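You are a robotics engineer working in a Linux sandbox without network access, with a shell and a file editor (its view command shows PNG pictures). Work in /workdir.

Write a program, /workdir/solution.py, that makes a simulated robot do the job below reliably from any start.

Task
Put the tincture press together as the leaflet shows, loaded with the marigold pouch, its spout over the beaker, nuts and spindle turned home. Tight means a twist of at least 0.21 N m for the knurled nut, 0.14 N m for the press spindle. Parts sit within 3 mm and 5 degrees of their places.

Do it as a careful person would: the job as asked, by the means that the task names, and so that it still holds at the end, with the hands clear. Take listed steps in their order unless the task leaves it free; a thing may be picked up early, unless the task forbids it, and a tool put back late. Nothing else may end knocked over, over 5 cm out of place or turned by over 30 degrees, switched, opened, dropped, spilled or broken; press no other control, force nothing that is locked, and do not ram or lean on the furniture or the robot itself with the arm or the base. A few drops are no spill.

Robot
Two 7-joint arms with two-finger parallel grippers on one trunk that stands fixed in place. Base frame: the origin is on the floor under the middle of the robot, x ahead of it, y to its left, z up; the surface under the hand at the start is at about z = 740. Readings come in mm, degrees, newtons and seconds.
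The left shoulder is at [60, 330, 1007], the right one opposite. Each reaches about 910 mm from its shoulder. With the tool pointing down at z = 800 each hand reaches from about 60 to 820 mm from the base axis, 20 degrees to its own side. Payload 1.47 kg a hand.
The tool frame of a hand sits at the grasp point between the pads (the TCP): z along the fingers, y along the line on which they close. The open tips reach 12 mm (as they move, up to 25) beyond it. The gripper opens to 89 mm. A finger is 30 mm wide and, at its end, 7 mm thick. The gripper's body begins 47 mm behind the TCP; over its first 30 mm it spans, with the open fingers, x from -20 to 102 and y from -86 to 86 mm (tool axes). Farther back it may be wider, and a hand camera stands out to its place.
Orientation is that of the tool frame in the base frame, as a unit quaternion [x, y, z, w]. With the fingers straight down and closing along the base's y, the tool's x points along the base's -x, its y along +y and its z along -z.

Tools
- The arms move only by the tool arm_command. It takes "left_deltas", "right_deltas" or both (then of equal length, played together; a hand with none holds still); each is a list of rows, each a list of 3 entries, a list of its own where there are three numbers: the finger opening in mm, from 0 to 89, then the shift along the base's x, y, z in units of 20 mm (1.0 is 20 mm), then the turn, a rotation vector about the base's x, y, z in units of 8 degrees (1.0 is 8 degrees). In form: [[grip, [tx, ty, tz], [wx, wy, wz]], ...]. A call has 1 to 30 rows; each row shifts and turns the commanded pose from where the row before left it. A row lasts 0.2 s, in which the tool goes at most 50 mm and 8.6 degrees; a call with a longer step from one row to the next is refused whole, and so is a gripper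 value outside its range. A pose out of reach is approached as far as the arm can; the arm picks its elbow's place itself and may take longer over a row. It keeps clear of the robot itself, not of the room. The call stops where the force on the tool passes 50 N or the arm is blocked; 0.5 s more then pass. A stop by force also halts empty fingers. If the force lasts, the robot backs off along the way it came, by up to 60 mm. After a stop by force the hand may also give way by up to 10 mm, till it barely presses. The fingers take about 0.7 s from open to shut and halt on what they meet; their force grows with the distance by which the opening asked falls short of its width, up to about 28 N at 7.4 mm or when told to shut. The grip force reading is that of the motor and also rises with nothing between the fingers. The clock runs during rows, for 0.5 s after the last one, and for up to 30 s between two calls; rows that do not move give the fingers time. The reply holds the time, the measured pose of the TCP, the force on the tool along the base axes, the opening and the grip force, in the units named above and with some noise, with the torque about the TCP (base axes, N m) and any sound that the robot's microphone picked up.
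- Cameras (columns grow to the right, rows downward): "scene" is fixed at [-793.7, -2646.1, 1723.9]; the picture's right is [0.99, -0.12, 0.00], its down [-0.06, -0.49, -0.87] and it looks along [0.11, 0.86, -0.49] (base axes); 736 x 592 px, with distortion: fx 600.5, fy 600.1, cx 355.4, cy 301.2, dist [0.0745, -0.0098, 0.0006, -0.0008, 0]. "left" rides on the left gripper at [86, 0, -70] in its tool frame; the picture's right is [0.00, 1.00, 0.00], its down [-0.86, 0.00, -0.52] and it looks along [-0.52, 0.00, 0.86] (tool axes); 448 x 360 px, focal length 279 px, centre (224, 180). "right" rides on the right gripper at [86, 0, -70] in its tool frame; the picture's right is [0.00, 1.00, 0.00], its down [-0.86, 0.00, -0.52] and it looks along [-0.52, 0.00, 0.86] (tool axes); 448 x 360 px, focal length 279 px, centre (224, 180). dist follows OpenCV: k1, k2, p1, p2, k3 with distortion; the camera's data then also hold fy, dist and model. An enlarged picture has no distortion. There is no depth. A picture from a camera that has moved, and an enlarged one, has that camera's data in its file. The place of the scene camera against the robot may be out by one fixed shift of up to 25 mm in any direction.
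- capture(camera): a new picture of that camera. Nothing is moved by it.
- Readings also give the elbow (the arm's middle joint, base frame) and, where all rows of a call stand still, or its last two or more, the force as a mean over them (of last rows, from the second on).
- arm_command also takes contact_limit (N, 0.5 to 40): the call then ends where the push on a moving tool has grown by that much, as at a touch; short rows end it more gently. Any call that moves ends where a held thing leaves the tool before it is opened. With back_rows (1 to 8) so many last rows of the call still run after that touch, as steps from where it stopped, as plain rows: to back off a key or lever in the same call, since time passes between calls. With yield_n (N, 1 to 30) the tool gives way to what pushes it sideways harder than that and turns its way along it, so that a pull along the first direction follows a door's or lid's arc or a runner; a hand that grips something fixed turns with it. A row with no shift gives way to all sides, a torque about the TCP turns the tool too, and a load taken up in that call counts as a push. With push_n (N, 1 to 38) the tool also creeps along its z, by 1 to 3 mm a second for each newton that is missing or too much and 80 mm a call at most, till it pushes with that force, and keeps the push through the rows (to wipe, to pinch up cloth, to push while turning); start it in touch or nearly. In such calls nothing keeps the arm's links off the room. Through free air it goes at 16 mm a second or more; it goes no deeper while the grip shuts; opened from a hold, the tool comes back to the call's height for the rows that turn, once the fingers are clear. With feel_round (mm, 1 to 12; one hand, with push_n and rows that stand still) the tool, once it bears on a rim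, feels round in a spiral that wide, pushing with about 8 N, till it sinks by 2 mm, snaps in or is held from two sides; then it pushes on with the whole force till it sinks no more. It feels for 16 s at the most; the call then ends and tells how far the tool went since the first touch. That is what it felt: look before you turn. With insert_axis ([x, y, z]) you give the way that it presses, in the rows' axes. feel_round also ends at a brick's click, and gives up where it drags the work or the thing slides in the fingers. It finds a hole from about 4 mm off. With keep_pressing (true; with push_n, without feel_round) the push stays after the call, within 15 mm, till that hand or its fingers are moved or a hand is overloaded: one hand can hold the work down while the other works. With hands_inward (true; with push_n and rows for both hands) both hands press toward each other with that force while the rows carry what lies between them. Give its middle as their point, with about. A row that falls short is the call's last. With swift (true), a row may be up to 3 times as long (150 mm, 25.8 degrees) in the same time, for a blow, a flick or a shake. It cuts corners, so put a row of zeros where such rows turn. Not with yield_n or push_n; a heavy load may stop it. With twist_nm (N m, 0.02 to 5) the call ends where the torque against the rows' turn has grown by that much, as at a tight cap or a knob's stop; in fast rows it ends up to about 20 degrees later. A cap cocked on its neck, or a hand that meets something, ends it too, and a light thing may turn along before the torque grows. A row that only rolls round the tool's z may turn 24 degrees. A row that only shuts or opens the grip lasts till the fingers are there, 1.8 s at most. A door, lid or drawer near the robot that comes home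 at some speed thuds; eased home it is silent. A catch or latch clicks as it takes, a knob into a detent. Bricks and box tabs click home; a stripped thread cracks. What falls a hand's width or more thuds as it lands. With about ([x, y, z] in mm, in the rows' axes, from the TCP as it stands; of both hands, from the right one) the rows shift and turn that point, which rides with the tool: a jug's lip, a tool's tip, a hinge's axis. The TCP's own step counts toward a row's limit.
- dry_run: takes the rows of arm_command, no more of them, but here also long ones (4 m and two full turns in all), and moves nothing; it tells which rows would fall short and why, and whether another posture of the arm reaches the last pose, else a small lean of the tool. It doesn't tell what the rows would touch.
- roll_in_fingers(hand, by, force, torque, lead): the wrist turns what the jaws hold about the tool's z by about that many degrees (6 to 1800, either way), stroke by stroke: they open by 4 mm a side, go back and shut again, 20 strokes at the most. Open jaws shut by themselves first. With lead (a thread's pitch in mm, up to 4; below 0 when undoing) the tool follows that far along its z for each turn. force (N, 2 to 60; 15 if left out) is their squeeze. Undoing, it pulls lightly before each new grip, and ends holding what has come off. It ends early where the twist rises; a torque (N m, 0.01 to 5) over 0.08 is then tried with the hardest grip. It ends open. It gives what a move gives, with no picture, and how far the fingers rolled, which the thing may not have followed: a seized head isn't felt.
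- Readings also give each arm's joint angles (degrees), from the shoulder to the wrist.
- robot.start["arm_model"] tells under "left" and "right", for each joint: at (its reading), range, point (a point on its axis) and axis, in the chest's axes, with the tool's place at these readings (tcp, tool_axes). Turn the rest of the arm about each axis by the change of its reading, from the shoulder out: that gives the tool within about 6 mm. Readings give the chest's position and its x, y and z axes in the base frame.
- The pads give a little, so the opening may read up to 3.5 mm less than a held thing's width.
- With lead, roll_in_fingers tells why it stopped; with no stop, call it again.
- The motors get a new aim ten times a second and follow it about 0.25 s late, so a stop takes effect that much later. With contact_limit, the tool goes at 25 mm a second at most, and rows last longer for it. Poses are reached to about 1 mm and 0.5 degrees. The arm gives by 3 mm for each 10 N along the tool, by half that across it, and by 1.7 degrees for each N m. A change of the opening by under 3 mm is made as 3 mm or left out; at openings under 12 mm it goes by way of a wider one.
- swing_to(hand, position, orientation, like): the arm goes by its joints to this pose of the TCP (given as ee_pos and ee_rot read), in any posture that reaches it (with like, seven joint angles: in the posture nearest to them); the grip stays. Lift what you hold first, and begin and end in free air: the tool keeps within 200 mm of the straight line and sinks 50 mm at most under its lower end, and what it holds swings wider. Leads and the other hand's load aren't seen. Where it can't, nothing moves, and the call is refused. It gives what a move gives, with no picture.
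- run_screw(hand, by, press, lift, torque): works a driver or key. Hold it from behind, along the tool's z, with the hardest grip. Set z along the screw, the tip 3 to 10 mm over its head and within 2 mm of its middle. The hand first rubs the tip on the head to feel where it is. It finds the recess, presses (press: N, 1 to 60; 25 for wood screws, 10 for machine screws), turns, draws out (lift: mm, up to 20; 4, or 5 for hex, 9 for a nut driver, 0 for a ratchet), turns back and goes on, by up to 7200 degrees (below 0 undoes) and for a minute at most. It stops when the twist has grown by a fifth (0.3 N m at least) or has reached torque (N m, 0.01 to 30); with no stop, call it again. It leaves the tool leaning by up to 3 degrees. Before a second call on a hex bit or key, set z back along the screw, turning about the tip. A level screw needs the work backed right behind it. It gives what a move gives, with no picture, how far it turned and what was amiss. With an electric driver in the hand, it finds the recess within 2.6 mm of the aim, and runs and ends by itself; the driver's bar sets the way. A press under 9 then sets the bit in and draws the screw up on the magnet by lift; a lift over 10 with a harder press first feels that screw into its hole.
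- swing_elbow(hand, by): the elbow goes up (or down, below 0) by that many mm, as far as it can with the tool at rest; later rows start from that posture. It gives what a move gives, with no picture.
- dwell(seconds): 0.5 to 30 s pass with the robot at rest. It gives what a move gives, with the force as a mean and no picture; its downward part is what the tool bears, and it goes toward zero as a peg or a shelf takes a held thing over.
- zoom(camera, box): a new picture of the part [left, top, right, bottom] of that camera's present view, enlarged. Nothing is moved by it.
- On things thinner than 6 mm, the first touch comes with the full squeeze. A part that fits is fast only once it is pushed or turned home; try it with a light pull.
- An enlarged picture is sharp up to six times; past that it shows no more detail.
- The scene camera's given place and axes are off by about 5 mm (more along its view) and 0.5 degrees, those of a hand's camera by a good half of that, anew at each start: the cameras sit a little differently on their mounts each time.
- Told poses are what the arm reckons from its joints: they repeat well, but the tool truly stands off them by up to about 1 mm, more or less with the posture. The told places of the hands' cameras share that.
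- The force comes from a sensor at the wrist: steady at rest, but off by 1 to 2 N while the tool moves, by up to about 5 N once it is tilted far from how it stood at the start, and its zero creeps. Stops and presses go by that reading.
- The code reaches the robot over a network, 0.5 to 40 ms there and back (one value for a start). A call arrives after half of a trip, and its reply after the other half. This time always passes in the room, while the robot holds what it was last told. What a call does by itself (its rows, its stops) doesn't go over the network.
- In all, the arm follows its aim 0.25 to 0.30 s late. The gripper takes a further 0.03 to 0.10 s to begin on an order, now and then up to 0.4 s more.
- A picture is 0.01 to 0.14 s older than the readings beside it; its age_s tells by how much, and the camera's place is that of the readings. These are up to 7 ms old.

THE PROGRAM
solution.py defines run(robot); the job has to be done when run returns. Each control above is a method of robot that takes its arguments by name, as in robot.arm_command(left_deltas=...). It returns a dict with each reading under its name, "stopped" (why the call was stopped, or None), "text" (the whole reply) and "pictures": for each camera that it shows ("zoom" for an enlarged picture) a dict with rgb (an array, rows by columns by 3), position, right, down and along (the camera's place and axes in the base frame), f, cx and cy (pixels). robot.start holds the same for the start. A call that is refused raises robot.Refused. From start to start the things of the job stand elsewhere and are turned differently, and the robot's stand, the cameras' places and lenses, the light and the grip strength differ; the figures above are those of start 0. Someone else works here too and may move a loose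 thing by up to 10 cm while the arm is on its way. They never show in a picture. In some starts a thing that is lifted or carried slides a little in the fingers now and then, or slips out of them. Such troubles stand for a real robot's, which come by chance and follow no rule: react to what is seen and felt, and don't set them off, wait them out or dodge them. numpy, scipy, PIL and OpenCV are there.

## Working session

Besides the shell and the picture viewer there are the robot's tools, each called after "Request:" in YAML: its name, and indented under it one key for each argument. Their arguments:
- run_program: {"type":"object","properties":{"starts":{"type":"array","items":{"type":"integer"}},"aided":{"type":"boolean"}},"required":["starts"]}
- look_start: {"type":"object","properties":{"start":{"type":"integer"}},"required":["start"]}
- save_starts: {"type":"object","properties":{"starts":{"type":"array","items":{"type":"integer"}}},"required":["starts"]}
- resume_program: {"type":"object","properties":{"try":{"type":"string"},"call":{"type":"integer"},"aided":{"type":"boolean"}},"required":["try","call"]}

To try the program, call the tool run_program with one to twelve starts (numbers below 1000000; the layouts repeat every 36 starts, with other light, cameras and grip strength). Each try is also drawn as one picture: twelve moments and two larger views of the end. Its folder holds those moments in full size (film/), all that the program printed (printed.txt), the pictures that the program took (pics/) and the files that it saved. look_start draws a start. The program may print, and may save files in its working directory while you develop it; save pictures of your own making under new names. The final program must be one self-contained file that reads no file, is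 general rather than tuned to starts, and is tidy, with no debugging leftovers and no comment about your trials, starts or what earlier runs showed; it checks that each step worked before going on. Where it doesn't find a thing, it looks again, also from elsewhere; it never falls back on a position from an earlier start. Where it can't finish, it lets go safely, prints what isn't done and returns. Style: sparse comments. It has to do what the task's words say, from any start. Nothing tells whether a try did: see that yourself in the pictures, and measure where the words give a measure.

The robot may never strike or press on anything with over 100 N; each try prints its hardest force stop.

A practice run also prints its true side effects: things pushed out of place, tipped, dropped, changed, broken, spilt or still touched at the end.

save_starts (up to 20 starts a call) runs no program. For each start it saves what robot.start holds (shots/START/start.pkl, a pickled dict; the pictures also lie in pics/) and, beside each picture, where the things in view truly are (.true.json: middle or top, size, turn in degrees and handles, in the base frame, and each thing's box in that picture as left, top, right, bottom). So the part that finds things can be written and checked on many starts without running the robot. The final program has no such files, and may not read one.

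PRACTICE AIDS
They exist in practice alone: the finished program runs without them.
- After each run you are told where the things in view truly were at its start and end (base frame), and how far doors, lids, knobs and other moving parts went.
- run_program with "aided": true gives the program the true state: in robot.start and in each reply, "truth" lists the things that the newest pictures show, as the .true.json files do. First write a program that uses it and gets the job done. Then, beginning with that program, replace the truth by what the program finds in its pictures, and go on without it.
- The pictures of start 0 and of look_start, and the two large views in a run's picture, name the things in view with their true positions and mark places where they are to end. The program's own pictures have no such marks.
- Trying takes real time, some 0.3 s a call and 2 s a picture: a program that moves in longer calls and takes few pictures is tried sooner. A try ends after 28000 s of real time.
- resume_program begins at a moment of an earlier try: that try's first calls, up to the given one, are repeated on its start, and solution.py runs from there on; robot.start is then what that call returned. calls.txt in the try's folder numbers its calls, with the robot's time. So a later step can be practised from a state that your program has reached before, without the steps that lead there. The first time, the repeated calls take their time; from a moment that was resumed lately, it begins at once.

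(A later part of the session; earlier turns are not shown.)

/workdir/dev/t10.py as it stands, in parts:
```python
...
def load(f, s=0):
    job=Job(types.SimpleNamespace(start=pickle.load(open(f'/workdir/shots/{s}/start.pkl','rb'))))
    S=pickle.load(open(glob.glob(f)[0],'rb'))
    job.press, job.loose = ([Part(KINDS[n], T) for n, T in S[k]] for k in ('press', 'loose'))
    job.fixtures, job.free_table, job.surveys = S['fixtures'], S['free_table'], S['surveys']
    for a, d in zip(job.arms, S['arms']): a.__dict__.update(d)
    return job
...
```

View /workdir/dev/out/st061.png

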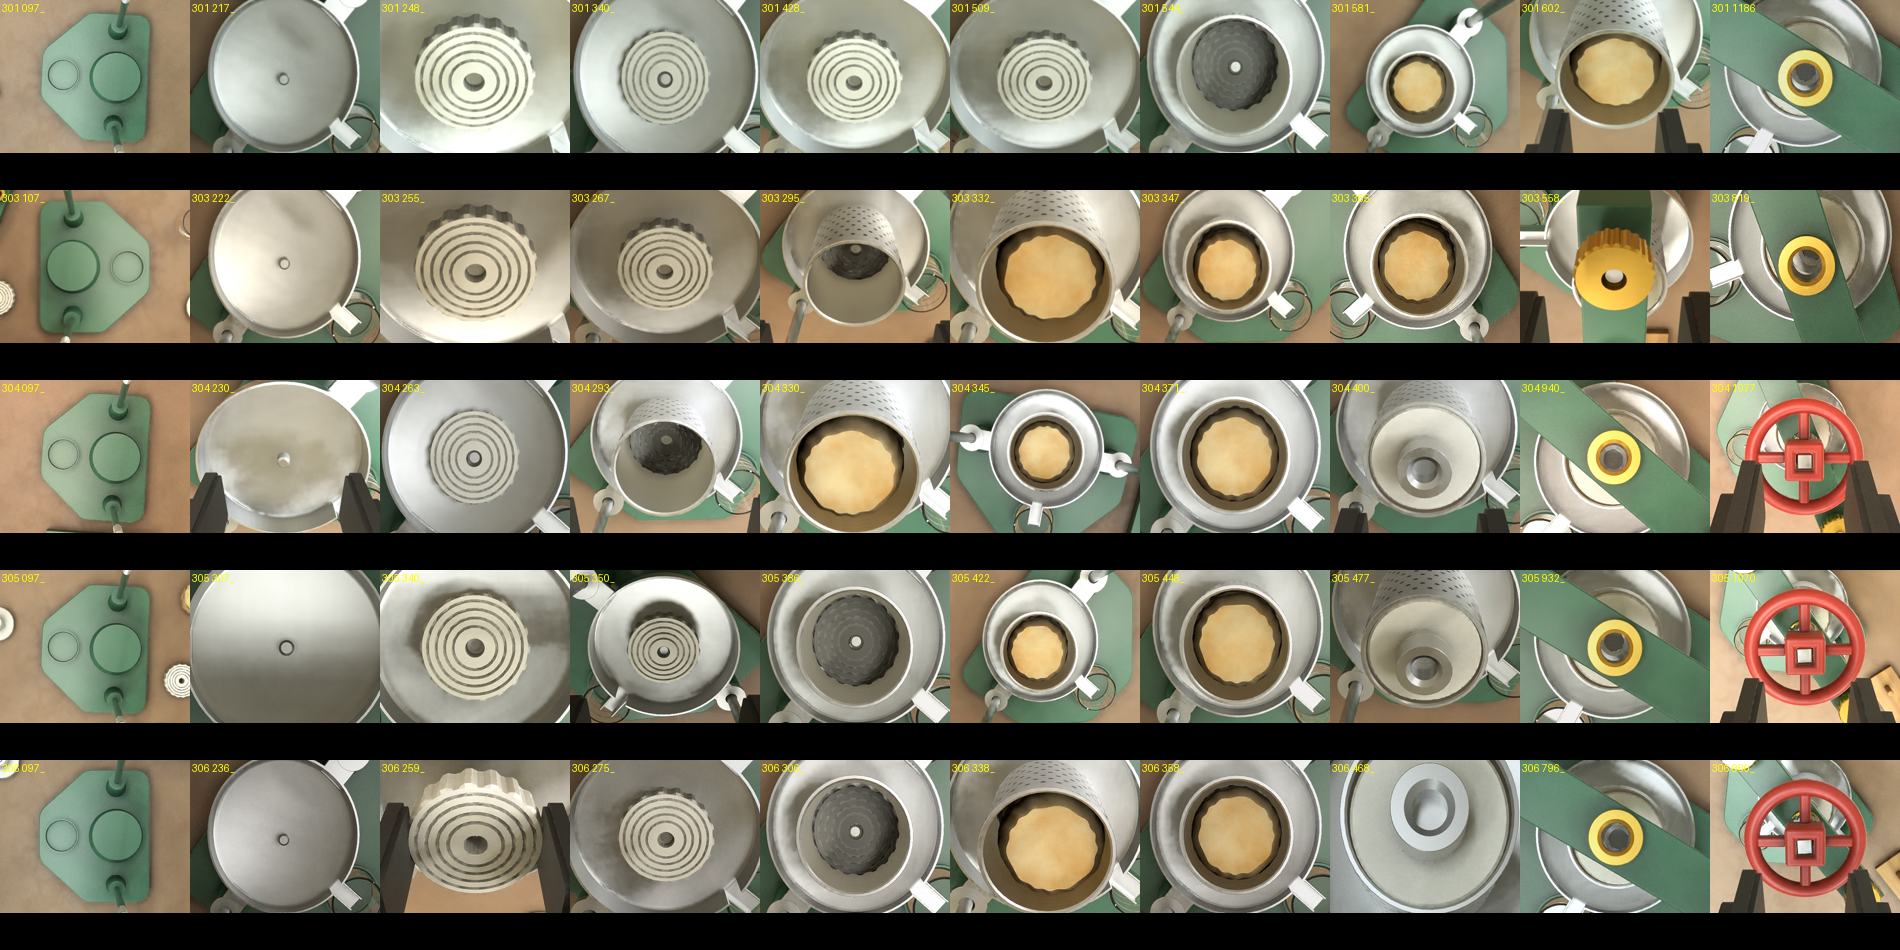

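Request:
run_program:
  starts: [309,310,311,312,313,314,315,316]

```text
start 309: the program ran to its end; ended at 1381 s after 888 calls; force stops 0; side effects: none; picture: runs/062_start309/film.png
truly, at the start (base frame, mm): small beaker middle [697.0, -80.0, 759.0], turned -18.0 degrees; juice pan middle [390.0, 359.0, 750.0], turned -18.0 degrees; drain plate middle [558.0, 266.0, 746.0], turned 3.0 degrees; press basket middle [669.0, 134.0, 771.0], turned -129.0 degrees; marigold pouch middle [636.0, 361.0, 761.0], turned 101.0 degrees; pressing plate middle [351.0, -53.0, 752.0], turned -43.0 degrees; spacer tube middle [588.0, -105.0, 804.0], turned -90.0 degrees; spacer tube middle [588.0, -160.0, 804.0], turned -90.0 degrees; crossbar middle [734.0, -236.0, 752.0], turned 76.0 degrees; handwheel middle [510.0, -313.0, 750.0], turned -60.0 degrees; knurled nut middle [471.0, 224.0, 748.0], turned -112.0 degrees; knurled nut middle [488.0, -139.0, 748.0], turned -160.0 degrees; press spindle middle [588.0, -230.0, 802.0], turned -90.0 degrees; press base middle [526.0, 70.0, 846.0], turned -90.0 degrees; leaflet middle [847.0, 124.0, 873.0], turned -88.0 degrees
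truly, at the end (base frame, mm): small beaker middle [478.0, 71.0, 773.0], turned -68.0 degrees; juice pan middle [547.0, 70.0, 808.0], turned -90.0 degrees; drain plate middle [559.0, 70.0, 808.0], turned -76.0 degrees; press basket middle [560.0, 70.0, 833.0], turned 142.0 degrees; marigold pouch middle [558.0, 71.0, 835.0], turned 10.0 degrees; pressing plate middle [559.0, 70.0, 868.0], turned -32.0 degrees; spacer tube middle [558.0, 142.0, 859.0], turned -120.0 degrees; spacer tube middle [558.0, -2.0, 859.0], turned -120.0 degrees; crossbar middle [558.0, 70.0, 927.0], turned 90.0 degrees; handwheel middle [558.0, 70.0, 978.0], turned -177.0 degrees; knurled nut middle [558.0, -2.0, 939.0], turned -105.0 degrees; knurled nut middle [558.0, 142.0, 939.0], turned 147.0 degrees; press spindle middle [558.0, 70.0, 927.0], turned -89.0 degrees
The knurled nut is tight at 0.27 N m.
The knurled nut is tight at 0.28 N m.
The press spindle is tight at 0.18 N m.
The press is put together.

start 310: the program ran to its end; ended at 1509 s after 1023 calls; force stops 0; side effects: none; picture: runs/062_start310/film.png
truly, at the start (base frame, mm): small beaker middle [578.0, -98.0, 759.0], turned -134.0 degrees; juice pan middle [520.0, 454.0, 750.0], turned -149.0 degrees; drain plate middle [764.0, 138.0, 746.0], turned -33.0 degrees; press basket middle [550.0, 281.0, 771.0], turned -4.0 degrees; marigold pouch middle [732.0, 300.0, 761.0], turned 38.0 degrees; pressing plate middle [442.0, -125.0, 752.0], turned -14.0 degrees; spacer tube middle [688.0, -55.0, 804.0], turned -90.0 degrees; spacer tube middle [688.0, -110.0, 804.0], turned -90.0 degrees; crossbar middle [763.0, -156.0, 752.0], turned 99.0 degrees; handwheel middle [591.0, -246.0,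 750.0], turned -37.0 degrees; knurled nut middle [501.0, 160.0, 748.0], turned 70.0 degrees; knurled nut middle [457.0, 101.0, 748.0], turned 155.0 degrees; press spindle middle [688.0, -180.0, 802.0], turned -90.0 degrees; press base middle [626.0, 120.0, 846.0], turned -90.0 degrees
truly, at the end (base frame, mm): small beaker middle [579.0, 120.0, 773.0], turned -74.0 degrees; juice pan middle [646.0, 120.0, 808.0], turned -90.0 degrees; press basket middle [659.0, 120.0, 833.0], turned 26.0 degrees; pressing plate middle [659.0, 120.0, 868.0], turned -4.0 degrees; spacer tube middle [658.0, 193.0, 859.0], turned -99.0 degrees; spacer tube middle [658.0, 49.0, 859.0], turned -129.0 degrees; crossbar middle [658.0, 120.0, 927.0], turned 90.0 degrees; handwheel middle [658.0, 119.0, 978.0], turned -26.0 degrees; knurled nut middle [658.0, 48.0, 939.0], turned 91.0 degrees; knurled nut middle [658.0, 192.0, 939.0], turned 62.0 degrees; press spindle middle [658.0, 120.0, 927.0], turned -113.0 degrees
Setback: the crossbar slipped from the fingers.
The knurled nut is tight at 0.28 N m.
The knurled nut is tight at 0.26 N m.
The press spindle is tight at 0.18 N m.
The press is put together.

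start 311: the program ran to its end; ended at 1535 s after 1024 calls; force stops 0; side effects: none; picture: runs/062_start311/film.png
truly, at the start (base frame, mm): small beaker middle [552.0, 80.0, 759.0], turned -170.0 degrees; juice pan middle [557.0, 309.0, 750.0], turned 140.0 degrees; drain plate middle [818.0, -88.0, 746.0], turned -52.0 degrees; press basket middle [749.0, 223.0, 771.0], turned 13.0 degrees; marigold pouch middle [739.0, 462.0, 761.0], turned 42.0 degrees; pressing plate middle [766.0, 348.0, 752.0], turned 42.0 degrees; spacer tube middle [738.0, -155.0, 804.0], turned -90.0 degrees; spacer tube middle [738.0, -210.0, 804.0], turned -90.0 degrees; crossbar middle [649.0, -243.0, 752.0], turned -118.0 degrees; handwheel middle [480.0, -226.0, 750.0], turned 117.0 degrees; knurled nut middle [517.0, -121.0, 748.0], turned 19.0 degrees; knurled nut middle [507.0, -70.0, 748.0], turned -11.0 degrees; press spindle middle [738.0, -280.0, 802.0], turned -90.0 degrees; press base middle [676.0, 20.0, 846.0], turned -90.0 degrees
truly, at the end (base frame, mm): small beaker middle [628.0, 20.0, 773.0], turned -150.0 degrees; juice pan middle [696.0, 20.0, 808.0], turned -90.0 degrees; press basket middle [709.0, 19.0, 833.0], turned 73.0 degrees; pressing plate middle [709.0, 19.0, 868.0], turned 17.0 degrees; spacer tube middle [708.0, -51.0, 859.0], turned -137.0 degrees; spacer tube middle [708.0, 93.0, 859.0], turned -108.0 degrees; crossbar middle [708.0, 20.0, 927.0], turned -90.0 degrees; handwheel middle [708.0, 20.0, 978.0], turned 175.0 degrees; knurled nut middle [708.0, 92.0, 939.0], turned 72.0 degrees; knurled nut middle [708.0, -52.0, 939.0], turned 60.0 degrees; press spindle middle [708.0, 20.0, 927.0], turned -97.0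 degrees
The knurled nut is tight at 0.27 N m.
The knurled nut is tight at 0.25 N m.
The press spindle is tight at 0.19 N m.
The press is put together.

start 312: the program ran to its end; ended at 1403 s after 918 calls; force stops 0; side effects: none; picture: runs/062_start312/film.png
truly, at the start (base frame, mm): small beaker middle [567.0, -111.0, 759.0], turned 13.0 degrees; juice pan middle [309.0, 275.0, 750.0], turned 0.0 degrees; drain plate middle [267.0, 101.0, 746.0], turned 7.0 degrees; press basket middle [530.0, 218.0, 771.0], turned -84.0 degrees; marigold pouch middle [489.0, 360.0, 761.0], turned -97.0 degrees; pressing plate middle [265.0, -35.0, 752.0], turned 43.0 degrees; spacer tube middle [488.0, -155.0, 804.0], turned -90.0 degrees; spacer tube middle [488.0, -210.0, 804.0], turned -90.0 degrees; crossbar middle [384.0, -309.0, 752.0], turned -107.0 degrees; handwheel middle [271.0, -283.0, 750.0], turned -164.0 degrees; knurled nut middle [574.0, 17.0, 748.0], turned 160.0 degrees; knurled nut middle [301.0, -199.0, 748.0], turned -79.0 degrees; press spindle middle [488.0, -280.0, 802.0], turned -90.0 degrees; press base middle [426.0, 20.0, 846.0], turned -90.0 degrees; leaflet middle [731.0, 79.0, 873.0], turned -84.0 degrees
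truly, at the end (base frame, mm): small beaker middle [379.0, 20.0, 773.0], turned -57.0 degrees; juice pan middle [446.0, 20.0, 808.0], turned -90.0 degrees; press basket middle [458.0, 20.0, 833.0], turned -84.0 degrees; pressing plate middle [458.0, 20.0, 868.0], turned 42.0 degrees; spacer tube middle [458.0, 92.0, 859.0], turned -80.0 degrees; spacer tube middle [458.0, -53.0, 859.0], turned -12.0 degrees; crossbar middle [458.0, 21.0, 927.0], turned 89.0 degrees; handwheel middle [458.0, 20.0, 978.0], turned -91.0 degrees; knurled nut middle [458.0, -52.0, 939.0], turned 54.0 degrees; knurled nut middle [458.0, 92.0, 939.0], turned -36.0 degrees; press spindle middle [458.0, 21.0, 927.0], turned 0.0 degrees
The knurled nut is tight at 0.28 N m.
The knurled nut is tight at 0.28 N m.
The press spindle is tight at 0.19 N m.
The press is put together.

start 313: the program ran to its end; ended at 1492 s after 1069 calls; force stops 0; side effects: none; picture: runs/062_start313/film.png
truly, at the start (base frame, mm): small beaker middle [541.0, -57.0, 759.0], turned 27.0 degrees; juice pan middle [524.0, 303.0, 750.0], turned -88.0 degrees; drain plate middle [717.0, 265.0, 746.0], turned -27.0 degrees; press basket middle [815.0, 194.0, 771.0], turned -96.0 degrees; marigold pouch middle [637.0, 318.0, 761.0], turned 83.0 degrees; pressing plate middle [539.0, 104.0, 752.0], turned 89.0 degrees; spacer tube middle [738.0, -155.0, 804.0], turned -90.0 degrees; spacer tube middle [738.0, -210.0, 804.0], turned -90.0 degrees; crossbar middle [621.0, -316.0, 752.0], turned -98.0 degrees; handwheel middle [770.0, -386.0, 750.0], turned -140.0 degrees; knurled nut middle [528.0, -154.0, 748.0], turned 159.0 degrees; knurled nut middle [519.0, -316.0, 748.0],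 turned 93.0 degrees; press spindle middle [738.0, -280.0, 802.0], turned -90.0 degrees; press base middle [676.0, 20.0, 846.0], turned -90.0 degrees
truly, at the end (base frame, mm): small beaker middle [629.0, 21.0, 773.0], turned 56.0 degrees; juice pan middle [696.0, 20.0, 808.0], turned -90.0 degrees; press basket middle [707.0, 20.0, 833.0], turned -67.0 degrees; pressing plate middle [708.0, 20.0, 868.0], turned 138.0 degrees; spacer tube middle [708.0, -51.0, 859.0], turned -131.0 degrees; spacer tube middle [708.0, 92.0, 859.0], turned -139.0 degrees; crossbar middle [708.0, 20.0, 927.0], turned -90.0 degrees; handwheel middle [708.0, 21.0, 978.0], turned -87.0 degrees; knurled nut middle [708.0, 92.0, 939.0], turned -134.0 degrees; knurled nut middle [708.0, -52.0, 939.0], turned -165.0 degrees; press spindle middle [708.0, 20.0, 927.0], turned 2.0 degrees
Setback: the beaker is not where it was.
The knurled nut is tight at 0.29 N m.
The knurled nut is tight at 0.26 N m.
The press spindle is tight at 0.19 N m.
The press is put together.

start 314: the program ran to its end; ended at 1340 s after 879 calls; force stops 0; side effects: none; picture: runs/062_start314/film.png
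truly, at the start (base frame, mm): small beaker middle [347.0, -225.0, 759.0], turned -4.0 degrees; juice pan middle [396.0, 139.0, 750.0], turned -2.0 degrees; drain plate middle [727.0, 172.0, 746.0], turned -140.0 degrees; press basket middle [551.0, 207.0, 771.0], turned 98.0 degrees; marigold pouch middle [398.0, 275.0, 761.0], turned -75.0 degrees; pressing plate middle [610.0, 76.0, 752.0], turned -49.0 degrees; spacer tube middle [588.0, -255.0, 804.0], turned -90.0 degrees; spacer tube middle [588.0, -310.0, 804.0], turned -90.0 degrees; crossbar middle [482.0, -341.0, 752.0], turned -66.0 degrees; handwheel middle [343.0, -354.0, 750.0], turned 135.0 degrees; knurled nut middle [336.0, -57.0, 748.0], turned -139.0 degrees; knurled nut middle [483.0, -511.0, 748.0], turned -125.0 degrees; press spindle middle [588.0, -380.0, 802.0], turned -90.0 degrees; press base middle [526.0, -80.0, 846.0], turned -90.0 degrees; leaflet middle [804.0, -146.0, 873.0], turned -82.0 degrees
truly, at the end (base frame, mm): small beaker middle [479.0, -79.0, 773.0], turned 66.0 degrees; juice pan middle [547.0, -80.0, 808.0], turned -90.0 degrees; drain plate middle [559.0, -79.0, 808.0], turned -170.0 degrees; press basket middle [559.0, -79.0, 833.0], turned 97.0 degrees; marigold pouch middle [558.0, -80.0, 835.0], turned 147.0 degrees; pressing plate middle [558.0, -80.0, 868.0], turned -39.0 degrees; spacer tube middle [558.0, -152.0, 859.0], turned -78.0 degrees; spacer tube middle [559.0, -8.0, 859.0], turned 180.0 degrees; crossbar middle [558.0, -80.0, 927.0], turned 90.0 degrees; handwheel middle [558.0, -80.0, 978.0], turned 120.0 degrees; knurled nut middle [558.0, -152.0, 939.0], turned 175.0 degrees; knurled nut middle [558.0, -8.0, 939.0], turned -69.0 degrees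; press spindle middle [558.0, -80.0, 927.0], turned -152.0 degrees
The knurled nut is tight at 0.28 N m.
The knurled nut is tight at 0.27 N m.
The press spindle is tight at 0.19 N m.
The press is put together.

start 315: the program ran to its end; ended at 1404 s after 934 calls; force stops 0; side effects: none; picture: runs/062_start315/film.png
truly, at the start (base frame, mm): small beaker middle [693.0, -261.0, 759.0], turned 8.0 degrees; juice pan middle [506.0, 237.0, 750.0], turned -92.0 degrees; drain plate middle [742.0, 38.0, 746.0], turned 126.0 degrees; press basket middle [649.0, 204.0, 771.0], turned -49.0 degrees; marigold pouch middle [761.0, 324.0, 761.0], turned 147.0 degrees; pressing plate middle [741.0, -85.0, 752.0], turned -32.0 degrees; spacer tube middle [638.0, -205.0, 804.0], turned -90.0 degrees; spacer tube middle [638.0, -260.0, 804.0], turned -90.0 degrees; crossbar middle [481.0, -358.0, 752.0], turned -52.0 degrees; handwheel middle [738.0, -355.0, 750.0], turned -8.0 degrees; knurled nut middle [455.0, -4.0, 748.0], turned -123.0 degrees; knurled nut middle [553.0, -182.0, 748.0], turned 112.0 degrees; press spindle middle [638.0, -330.0, 802.0], turned -90.0 degrees; press base middle [576.0, -30.0, 846.0], turned -90.0 degrees
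truly, at the end (base frame, mm): small beaker middle [528.0, -29.0, 773.0], turned -5.0 degrees; juice pan middle [596.0, -30.0, 808.0], turned -90.0 degrees; press basket middle [609.0, -30.0, 833.0], turned -49.0 degrees; pressing plate middle [609.0, -30.0, 868.0], turned -31.0 degrees; spacer tube middle [608.0, -102.0, 859.0], turned -108.0 degrees; spacer tube middle [608.0, 43.0, 859.0], turned -153.0 degrees; crossbar middle [608.0, -30.0, 927.0], turned 90.0 degrees; handwheel middle [608.0, -30.0, 978.0], turned 70.0 degrees; knurled nut middle [608.0, -102.0, 939.0], turned 91.0 degrees; knurled nut middle [608.0, 42.0, 939.0], turned -45.0 degrees; press spindle middle [608.0, -30.0, 927.0], turned -108.0 degrees
The knurled nut is tight at 0.30 N m.
The knurled nut is tight at 0.26 N m.
The press spindle is tight at 0.18 N m.
The press is put together.

start 316: the program ran to its end; ended at 1526 s after 1008 calls; force stops 0; side effects: none; picture: runs/062_start316/film.png
truly, at the start (base frame, mm): small beaker middle [574.0, 32.0, 759.0], turned -57.0 degrees; juice pan middle [337.0, 254.0, 750.0], turned 179.0 degrees; drain plate middle [481.0, 218.0, 746.0], turned -76.0 degrees; press basket middle [576.0, 263.0, 771.0], turned 18.0 degrees; marigold pouch middle [468.0, 382.0, 761.0], turned 73.0 degrees; pressing plate middle [283.0, 85.0, 752.0], turned 85.0 degrees; spacer tube middle [488.0, -155.0, 804.0], turned -90.0 degrees; spacer tube middle [488.0, -210.0, 804.0], turned -90.0 degrees; crossbar middle [326.0, -196.0, 752.0], turned 162.0 degrees; handwheel middle [570.0, -267.0, 750.0], turned 87.0 degrees; knurled nut middle [264.0, -280.0, 748.0], turned 157.0 degrees; press spindle middle [488.0, -280.0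, 802.0], turned -90.0 degrees; press base middle [426.0, 20.0, 846.0], turned -90.0 degrees; leaflet middle [751.0, -20.0, 873.0], turned -85.0 degrees
truly, at the end (base frame, mm): small beaker middle [378.0, 21.0, 773.0], turned -127.0 degrees; juice pan middle [447.0, 20.0, 808.0], turned -90.0 degrees; press basket middle [458.0, 20.0, 833.0], turned -42.0 degrees; pressing plate middle [459.0, 20.0, 868.0], turned 45.0 degrees; spacer tube middle [458.0, 92.0, 859.0], turned -80.0 degrees; spacer tube middle [458.0, -52.0, 859.0], turned -12.0 degrees; crossbar middle [458.0, 20.0, 927.0], turned 90.0 degrees; handwheel middle [458.0, 20.0, 978.0], turned 2.0 degrees; knurled nut middle [458.0, -52.0, 939.0], turned 111.0 degrees; knurled nut middle [458.0, 92.0, 939.0], turned 17.0 degrees; press spindle middle [458.0, 20.0, 927.0], turned 1.0 degrees
The knurled nut is tight at 0.26 N m.
The knurled nut is tight at 0.28 N m.
The press spindle is tight at 0.18 N m.
The press is put together.
```

```bash
cd /workdir && python - <<'E'
import glob
from PIL import Image, ImageDraw
fs=sorted(glob.glob('runs/061_start302/pics/*.png'), key=lambda f:int(f.split('/')[-1].split('_')[0]))
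fs=[f for f in fs if 255<int(f.split('/')[-1].split('_')[0])<345]
S=190;n=10
sheet=Image.new('RGB',(S*n,160*((len(fs)+n-1)//n)))
for i,f in enumerate(fs):
    im=Image.open(f).convert('RGB'); im.thumbnail((S,160)); sheet.paste(im,(S*(i%n),160*(i//n)))
    ImageDraw.Draw(sheet).text((S*(i%n)+2,160*(i//n)+2),f.split('/')[-1][:9],fill='yellow')
sheet.save('dev/out/302.png')
E
```

```text
(no output)
```

View /workdir/dev/out/302.png

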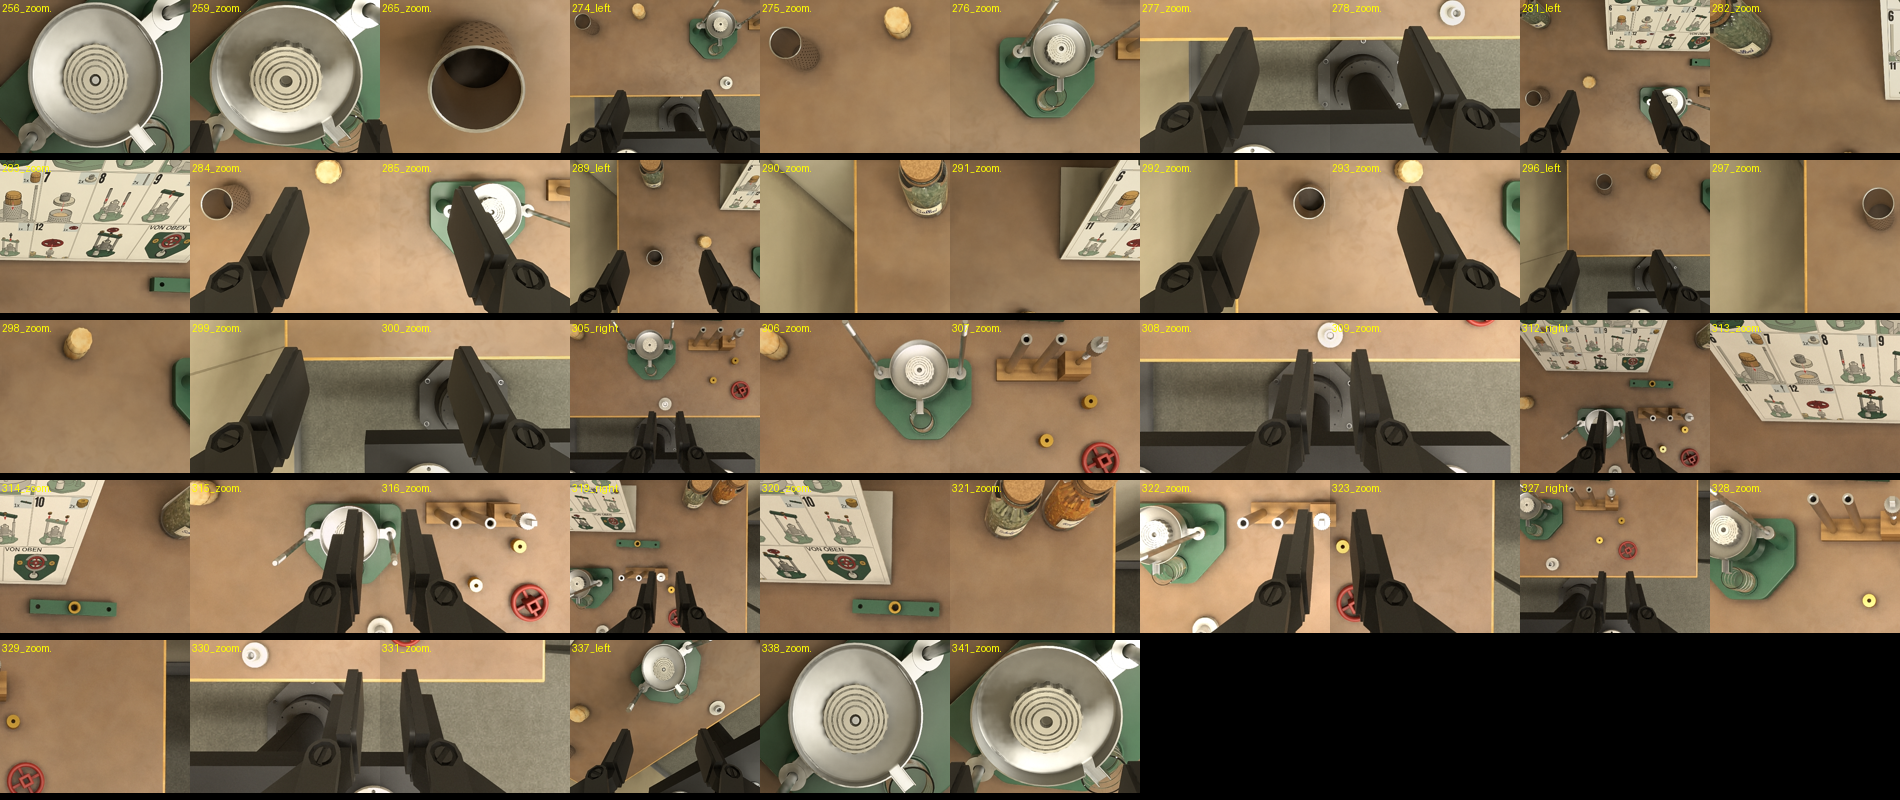

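```bash
cd /workdir && python - <<'E'
import json, glob, numpy as np
from PIL import Image, ImageDraw
fs=sorted(glob.glob('runs/061_start302/pics/*.png'), key=lambda f:int(f.split('/')[-1].split('_')[0]))
fs=[f for f in fs if int(f.split('/')[-1].split('_')[0]) in (265,284,292,297) or 342<int(f.split('/')[-1].split('_')[0])<353]
out=Image.new('RGB',(450*3,360*2))
for i,f in enumerate(fs[:6]):
    c=json.load(open(f[:-3]+'json')); im=Image.open(f).convert('RGB'); d=ImageDraw.Draw(im)
    for a in np.radians(np.arange(0,360,10)):
        p=np.array([586+27*np.cos(a),404+27*np.sin(a),802])-c['position']; z=p@c['along']
        u,v=c['cx']+c['f']*(p@c['right'])/z, c['cy']+c['f']*(p@c['down'])/z
        d.ellipse([u-1.5,v-1.5,u+1.5,v+1.5],fill='cyan')
    d.text((2,2),f[-12:],fill='yellow'); im.thumbnail((450,360)); out.paste(im,(450*(i%3),360*(i//3)))
out.save('dev/out/302b.png')
E
python dev/stages.py dev/out/st062.png 062_start310:658,120 062_start311:708,20 062_start312:458,20 062_start313:708,20 062_start315:608,-30 062_start316:458,20; md5sum solution.py runs/061_start301/solution.py runs/062_start316/solution.py
```

```text
94ab78e8864caf5f6589d42caa647fd5  solution.py
94ab78e8864caf5f6589d42caa647fd5  runs/061_start301/solution.py
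94ab78e8864caf5f6589d42caa647fd5  runs/062_start316/solution.py
```

View /workdir/dev/out/302b.png

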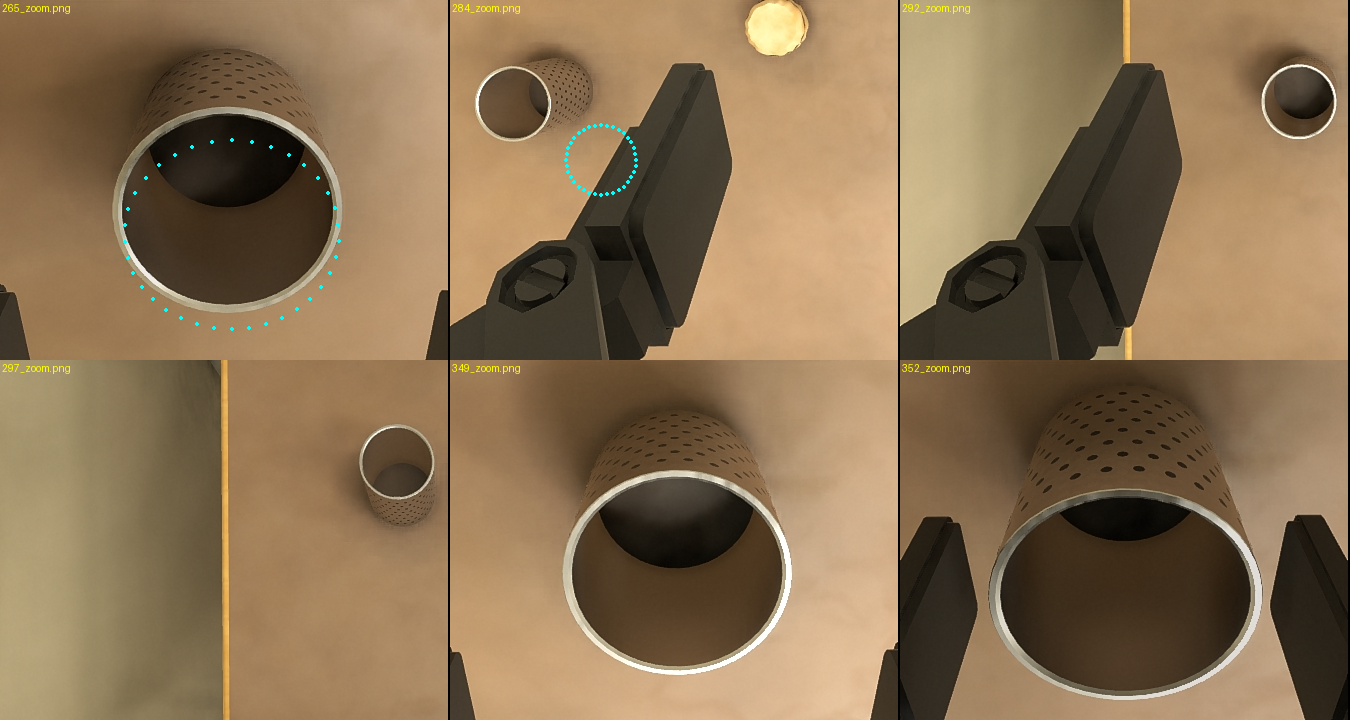

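View /workdir/dev/out/st062.png

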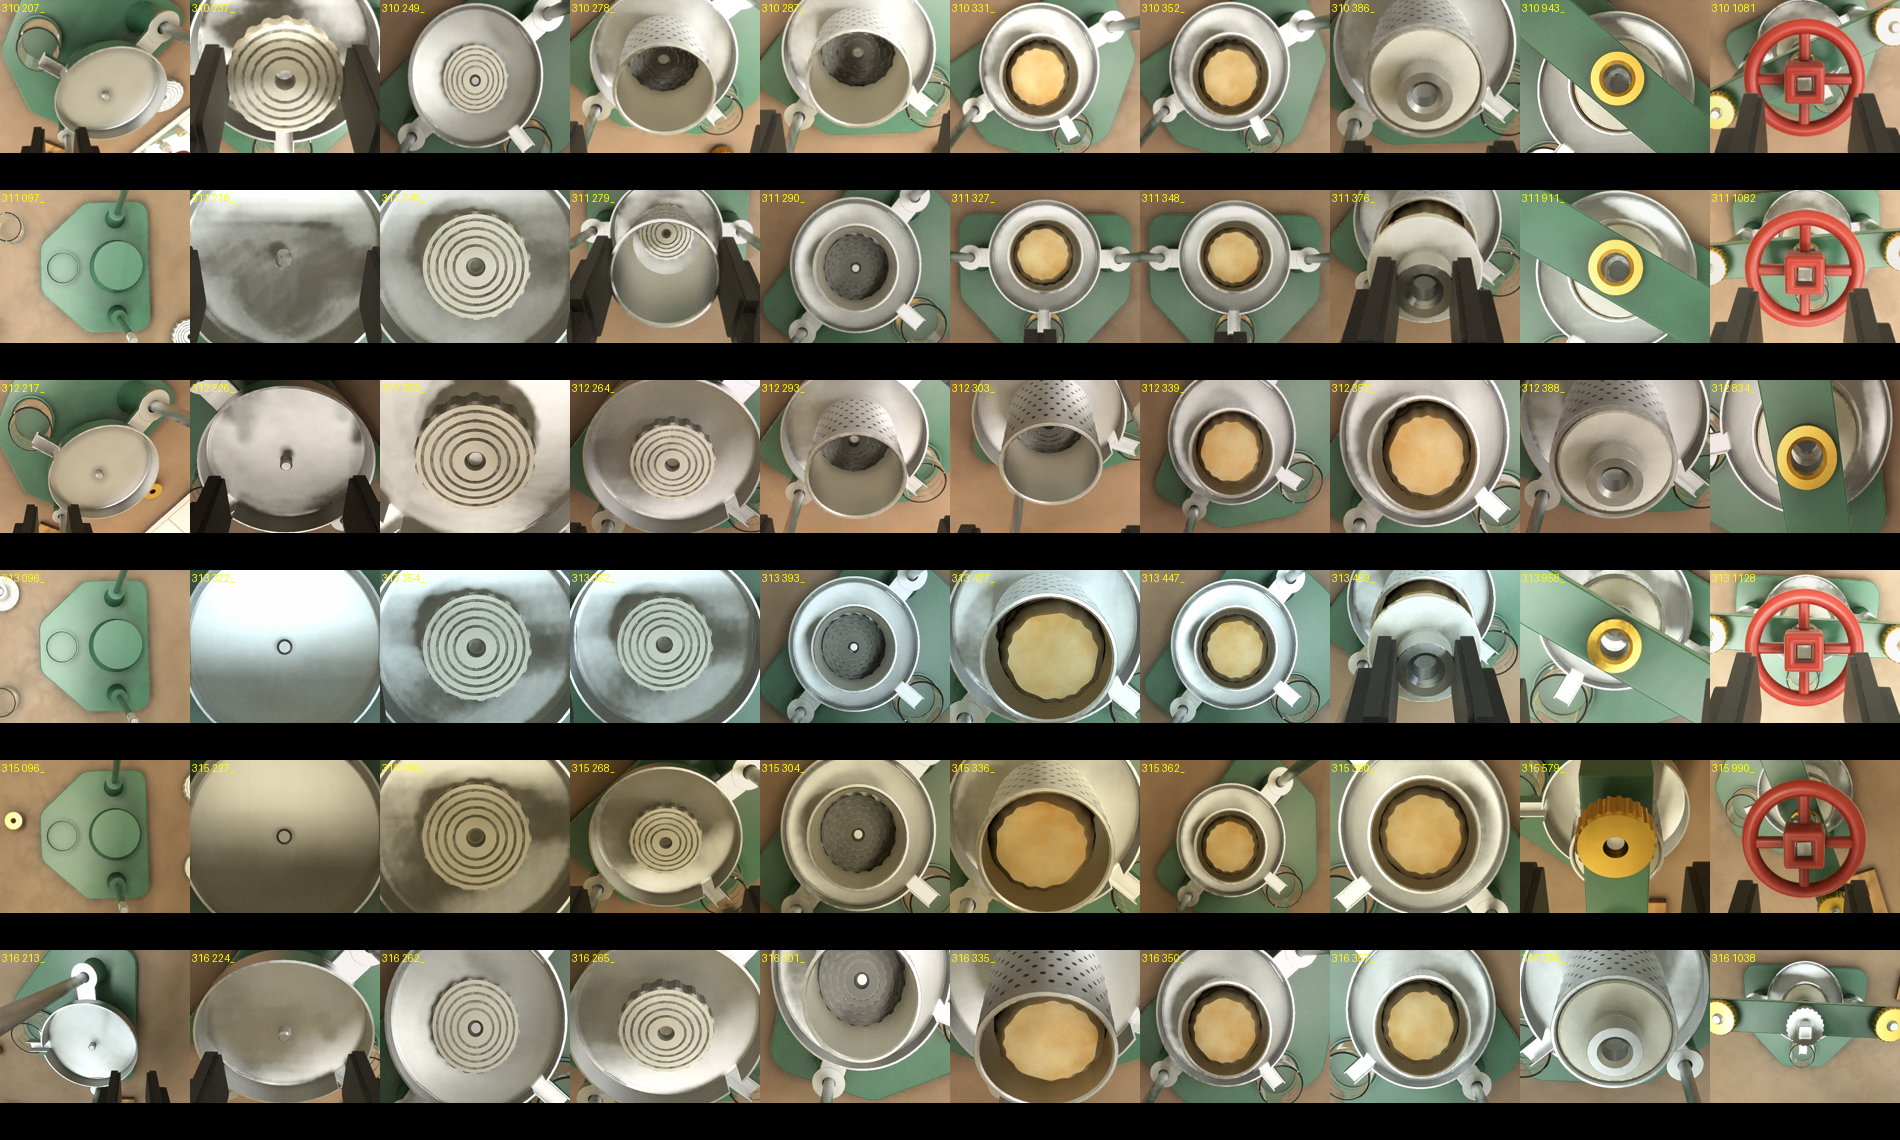

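```bash
cd /workdir && grep -n "#" solution.py | cut -c1-170; echo ---; grep -n "^import\|^from\|print(" solution.py | cut -c1-170; echo ---; grep -n -i "\blog(\|keep(\|truth\|open(\|\.load(\|trial\|start [0-9]" solution.py; sed -n 1,14p solution.py; md5sum solution.py
```

```text
24:# ---------------------------------------------------------------- poses
111:# ---------------------------------------------------------------- shapes
246:# ---------------------------------------------------------------- the parts
257:    radius: float = 0   # of the room that it takes on the table
258:    rings: list = ()    # radius and height of the circles that it is spotted by
259:    probe: tuple = ()   # radius and height of the circle where its colour is read
260:    tint: tuple = ()    # log of red to green and of blue to green against the table's, and their scatter
261:    period: float = 0   # the turn after which it looks the same; 0 if it is round
262:    width: float = 0    # between the fingers
263:    squeeze: float = 3.2  # by which the opening asked falls short of that
264:    low: float = 0      # of the finger tips above its foot
265:    lift: float = 45    # till it is free of where it stood
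266:    stand: float = 0    # of its foot above the table, in the rack
267:    rack: Shape = None  # the piece of the rack that it stands in
268:    lies: tuple = ()    # the tilts at which it comes to rest when it has tipped over
269:    waists: list = ()   # height and width of where it is gripped then; it is stood up by the first
388:    seat: tuple         # of its foot in the frame of that part, where it is let go
389:    depth: float        # that it slides on
390:    sink: float = 0     # that it goes on from there, by its weight or its thread
392:    tight: float = 0    # N m
438:# ---------------------------------------------------------------- pictures
667:# ---------------------------------------------------------------- finding the parts
789:    # A part on its side shows fewer clear edges than one that stands; one that is turned over looks much like it.
839:    # The table's front edge runs right across; a gap in that line must not let the floor in.
845:# ---------------------------------------------------------------- the arms
847:REACH = 644  # from the shoulder to the wrist
915:        # The tool moves in steps of 1 mm and 0.6 degrees; a miss of more than half a step means that the aim is off.
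1018:# ---------------------------------------------------------------- room to move
1076:# ---------------------------------------------------------------- choosing a hold
1079:PLAY = 16  # by which the fingers are wider than a part when they come down round it
1087:        # The pads' lower corner stays at the height low, and the axis crosses their end up to gain higher.
1214:# ---------------------------------------------------------------- the bench
1354:        # A long straight front is the leaflet's, which leans back; anything else may rise sheer.
1368:# ---------------------------------------------------------------- the job
1391:        # The pads slip over a knurl, and each slow pass draws it up a little more; the margin asked shrinks with them.
1623:        # Eased off by steps, the pouch drops straight down.
1678:        # A part that spans both rods swings in the fingers before a touch is felt, so it is watched on the way.
1817:            # Fingers that close along the lean set it upright.
---
2:import collections
3:import functools
4:import itertools
5:from dataclasses import dataclass
7:import cv2
8:import numpy as np
9:from scipy import ndimage
10:from scipy.spatial.transform import Rotation
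1782:        print(f"The {step.kind.name} may lie a little off the middle of the basket.")
1831:                print(f"The {kind.name} is {verdict} at {thread.best:.2f} N m.")
1881:                print(f"Setback: {new}.")
1904:                print(f"While putting the {arm.hand} hand away: {trouble}.")
1914:        print("The press is put together.")
1916:        print(f"Stopped: {trouble}. Not done: {', '.join(step.kind.name for step in steps)}.")
---
457:    logs = np.log(rgb.astype(np.float32) + 4)
835:        texture = cv2.morphologyEx(np.log(smooth + np.float32(4)), cv2.MORPH_GRADIENT, np.ones((9, 9), np.uint8))
"""Assembles the tincture press.  Lengths are in mm, angles in degrees, poses are 4 x 4 matrices."""
import collections
import functools
import itertools
from dataclasses import dataclass

import cv2
import numpy as np
from scipy import ndimage
from scipy.spatial.transform import Rotation

TABLE = 740.0
UP = np.array([0.0, 0.0, 1.0])

94ab78e8864caf5f6589d42caa647fd5  solution.py
```

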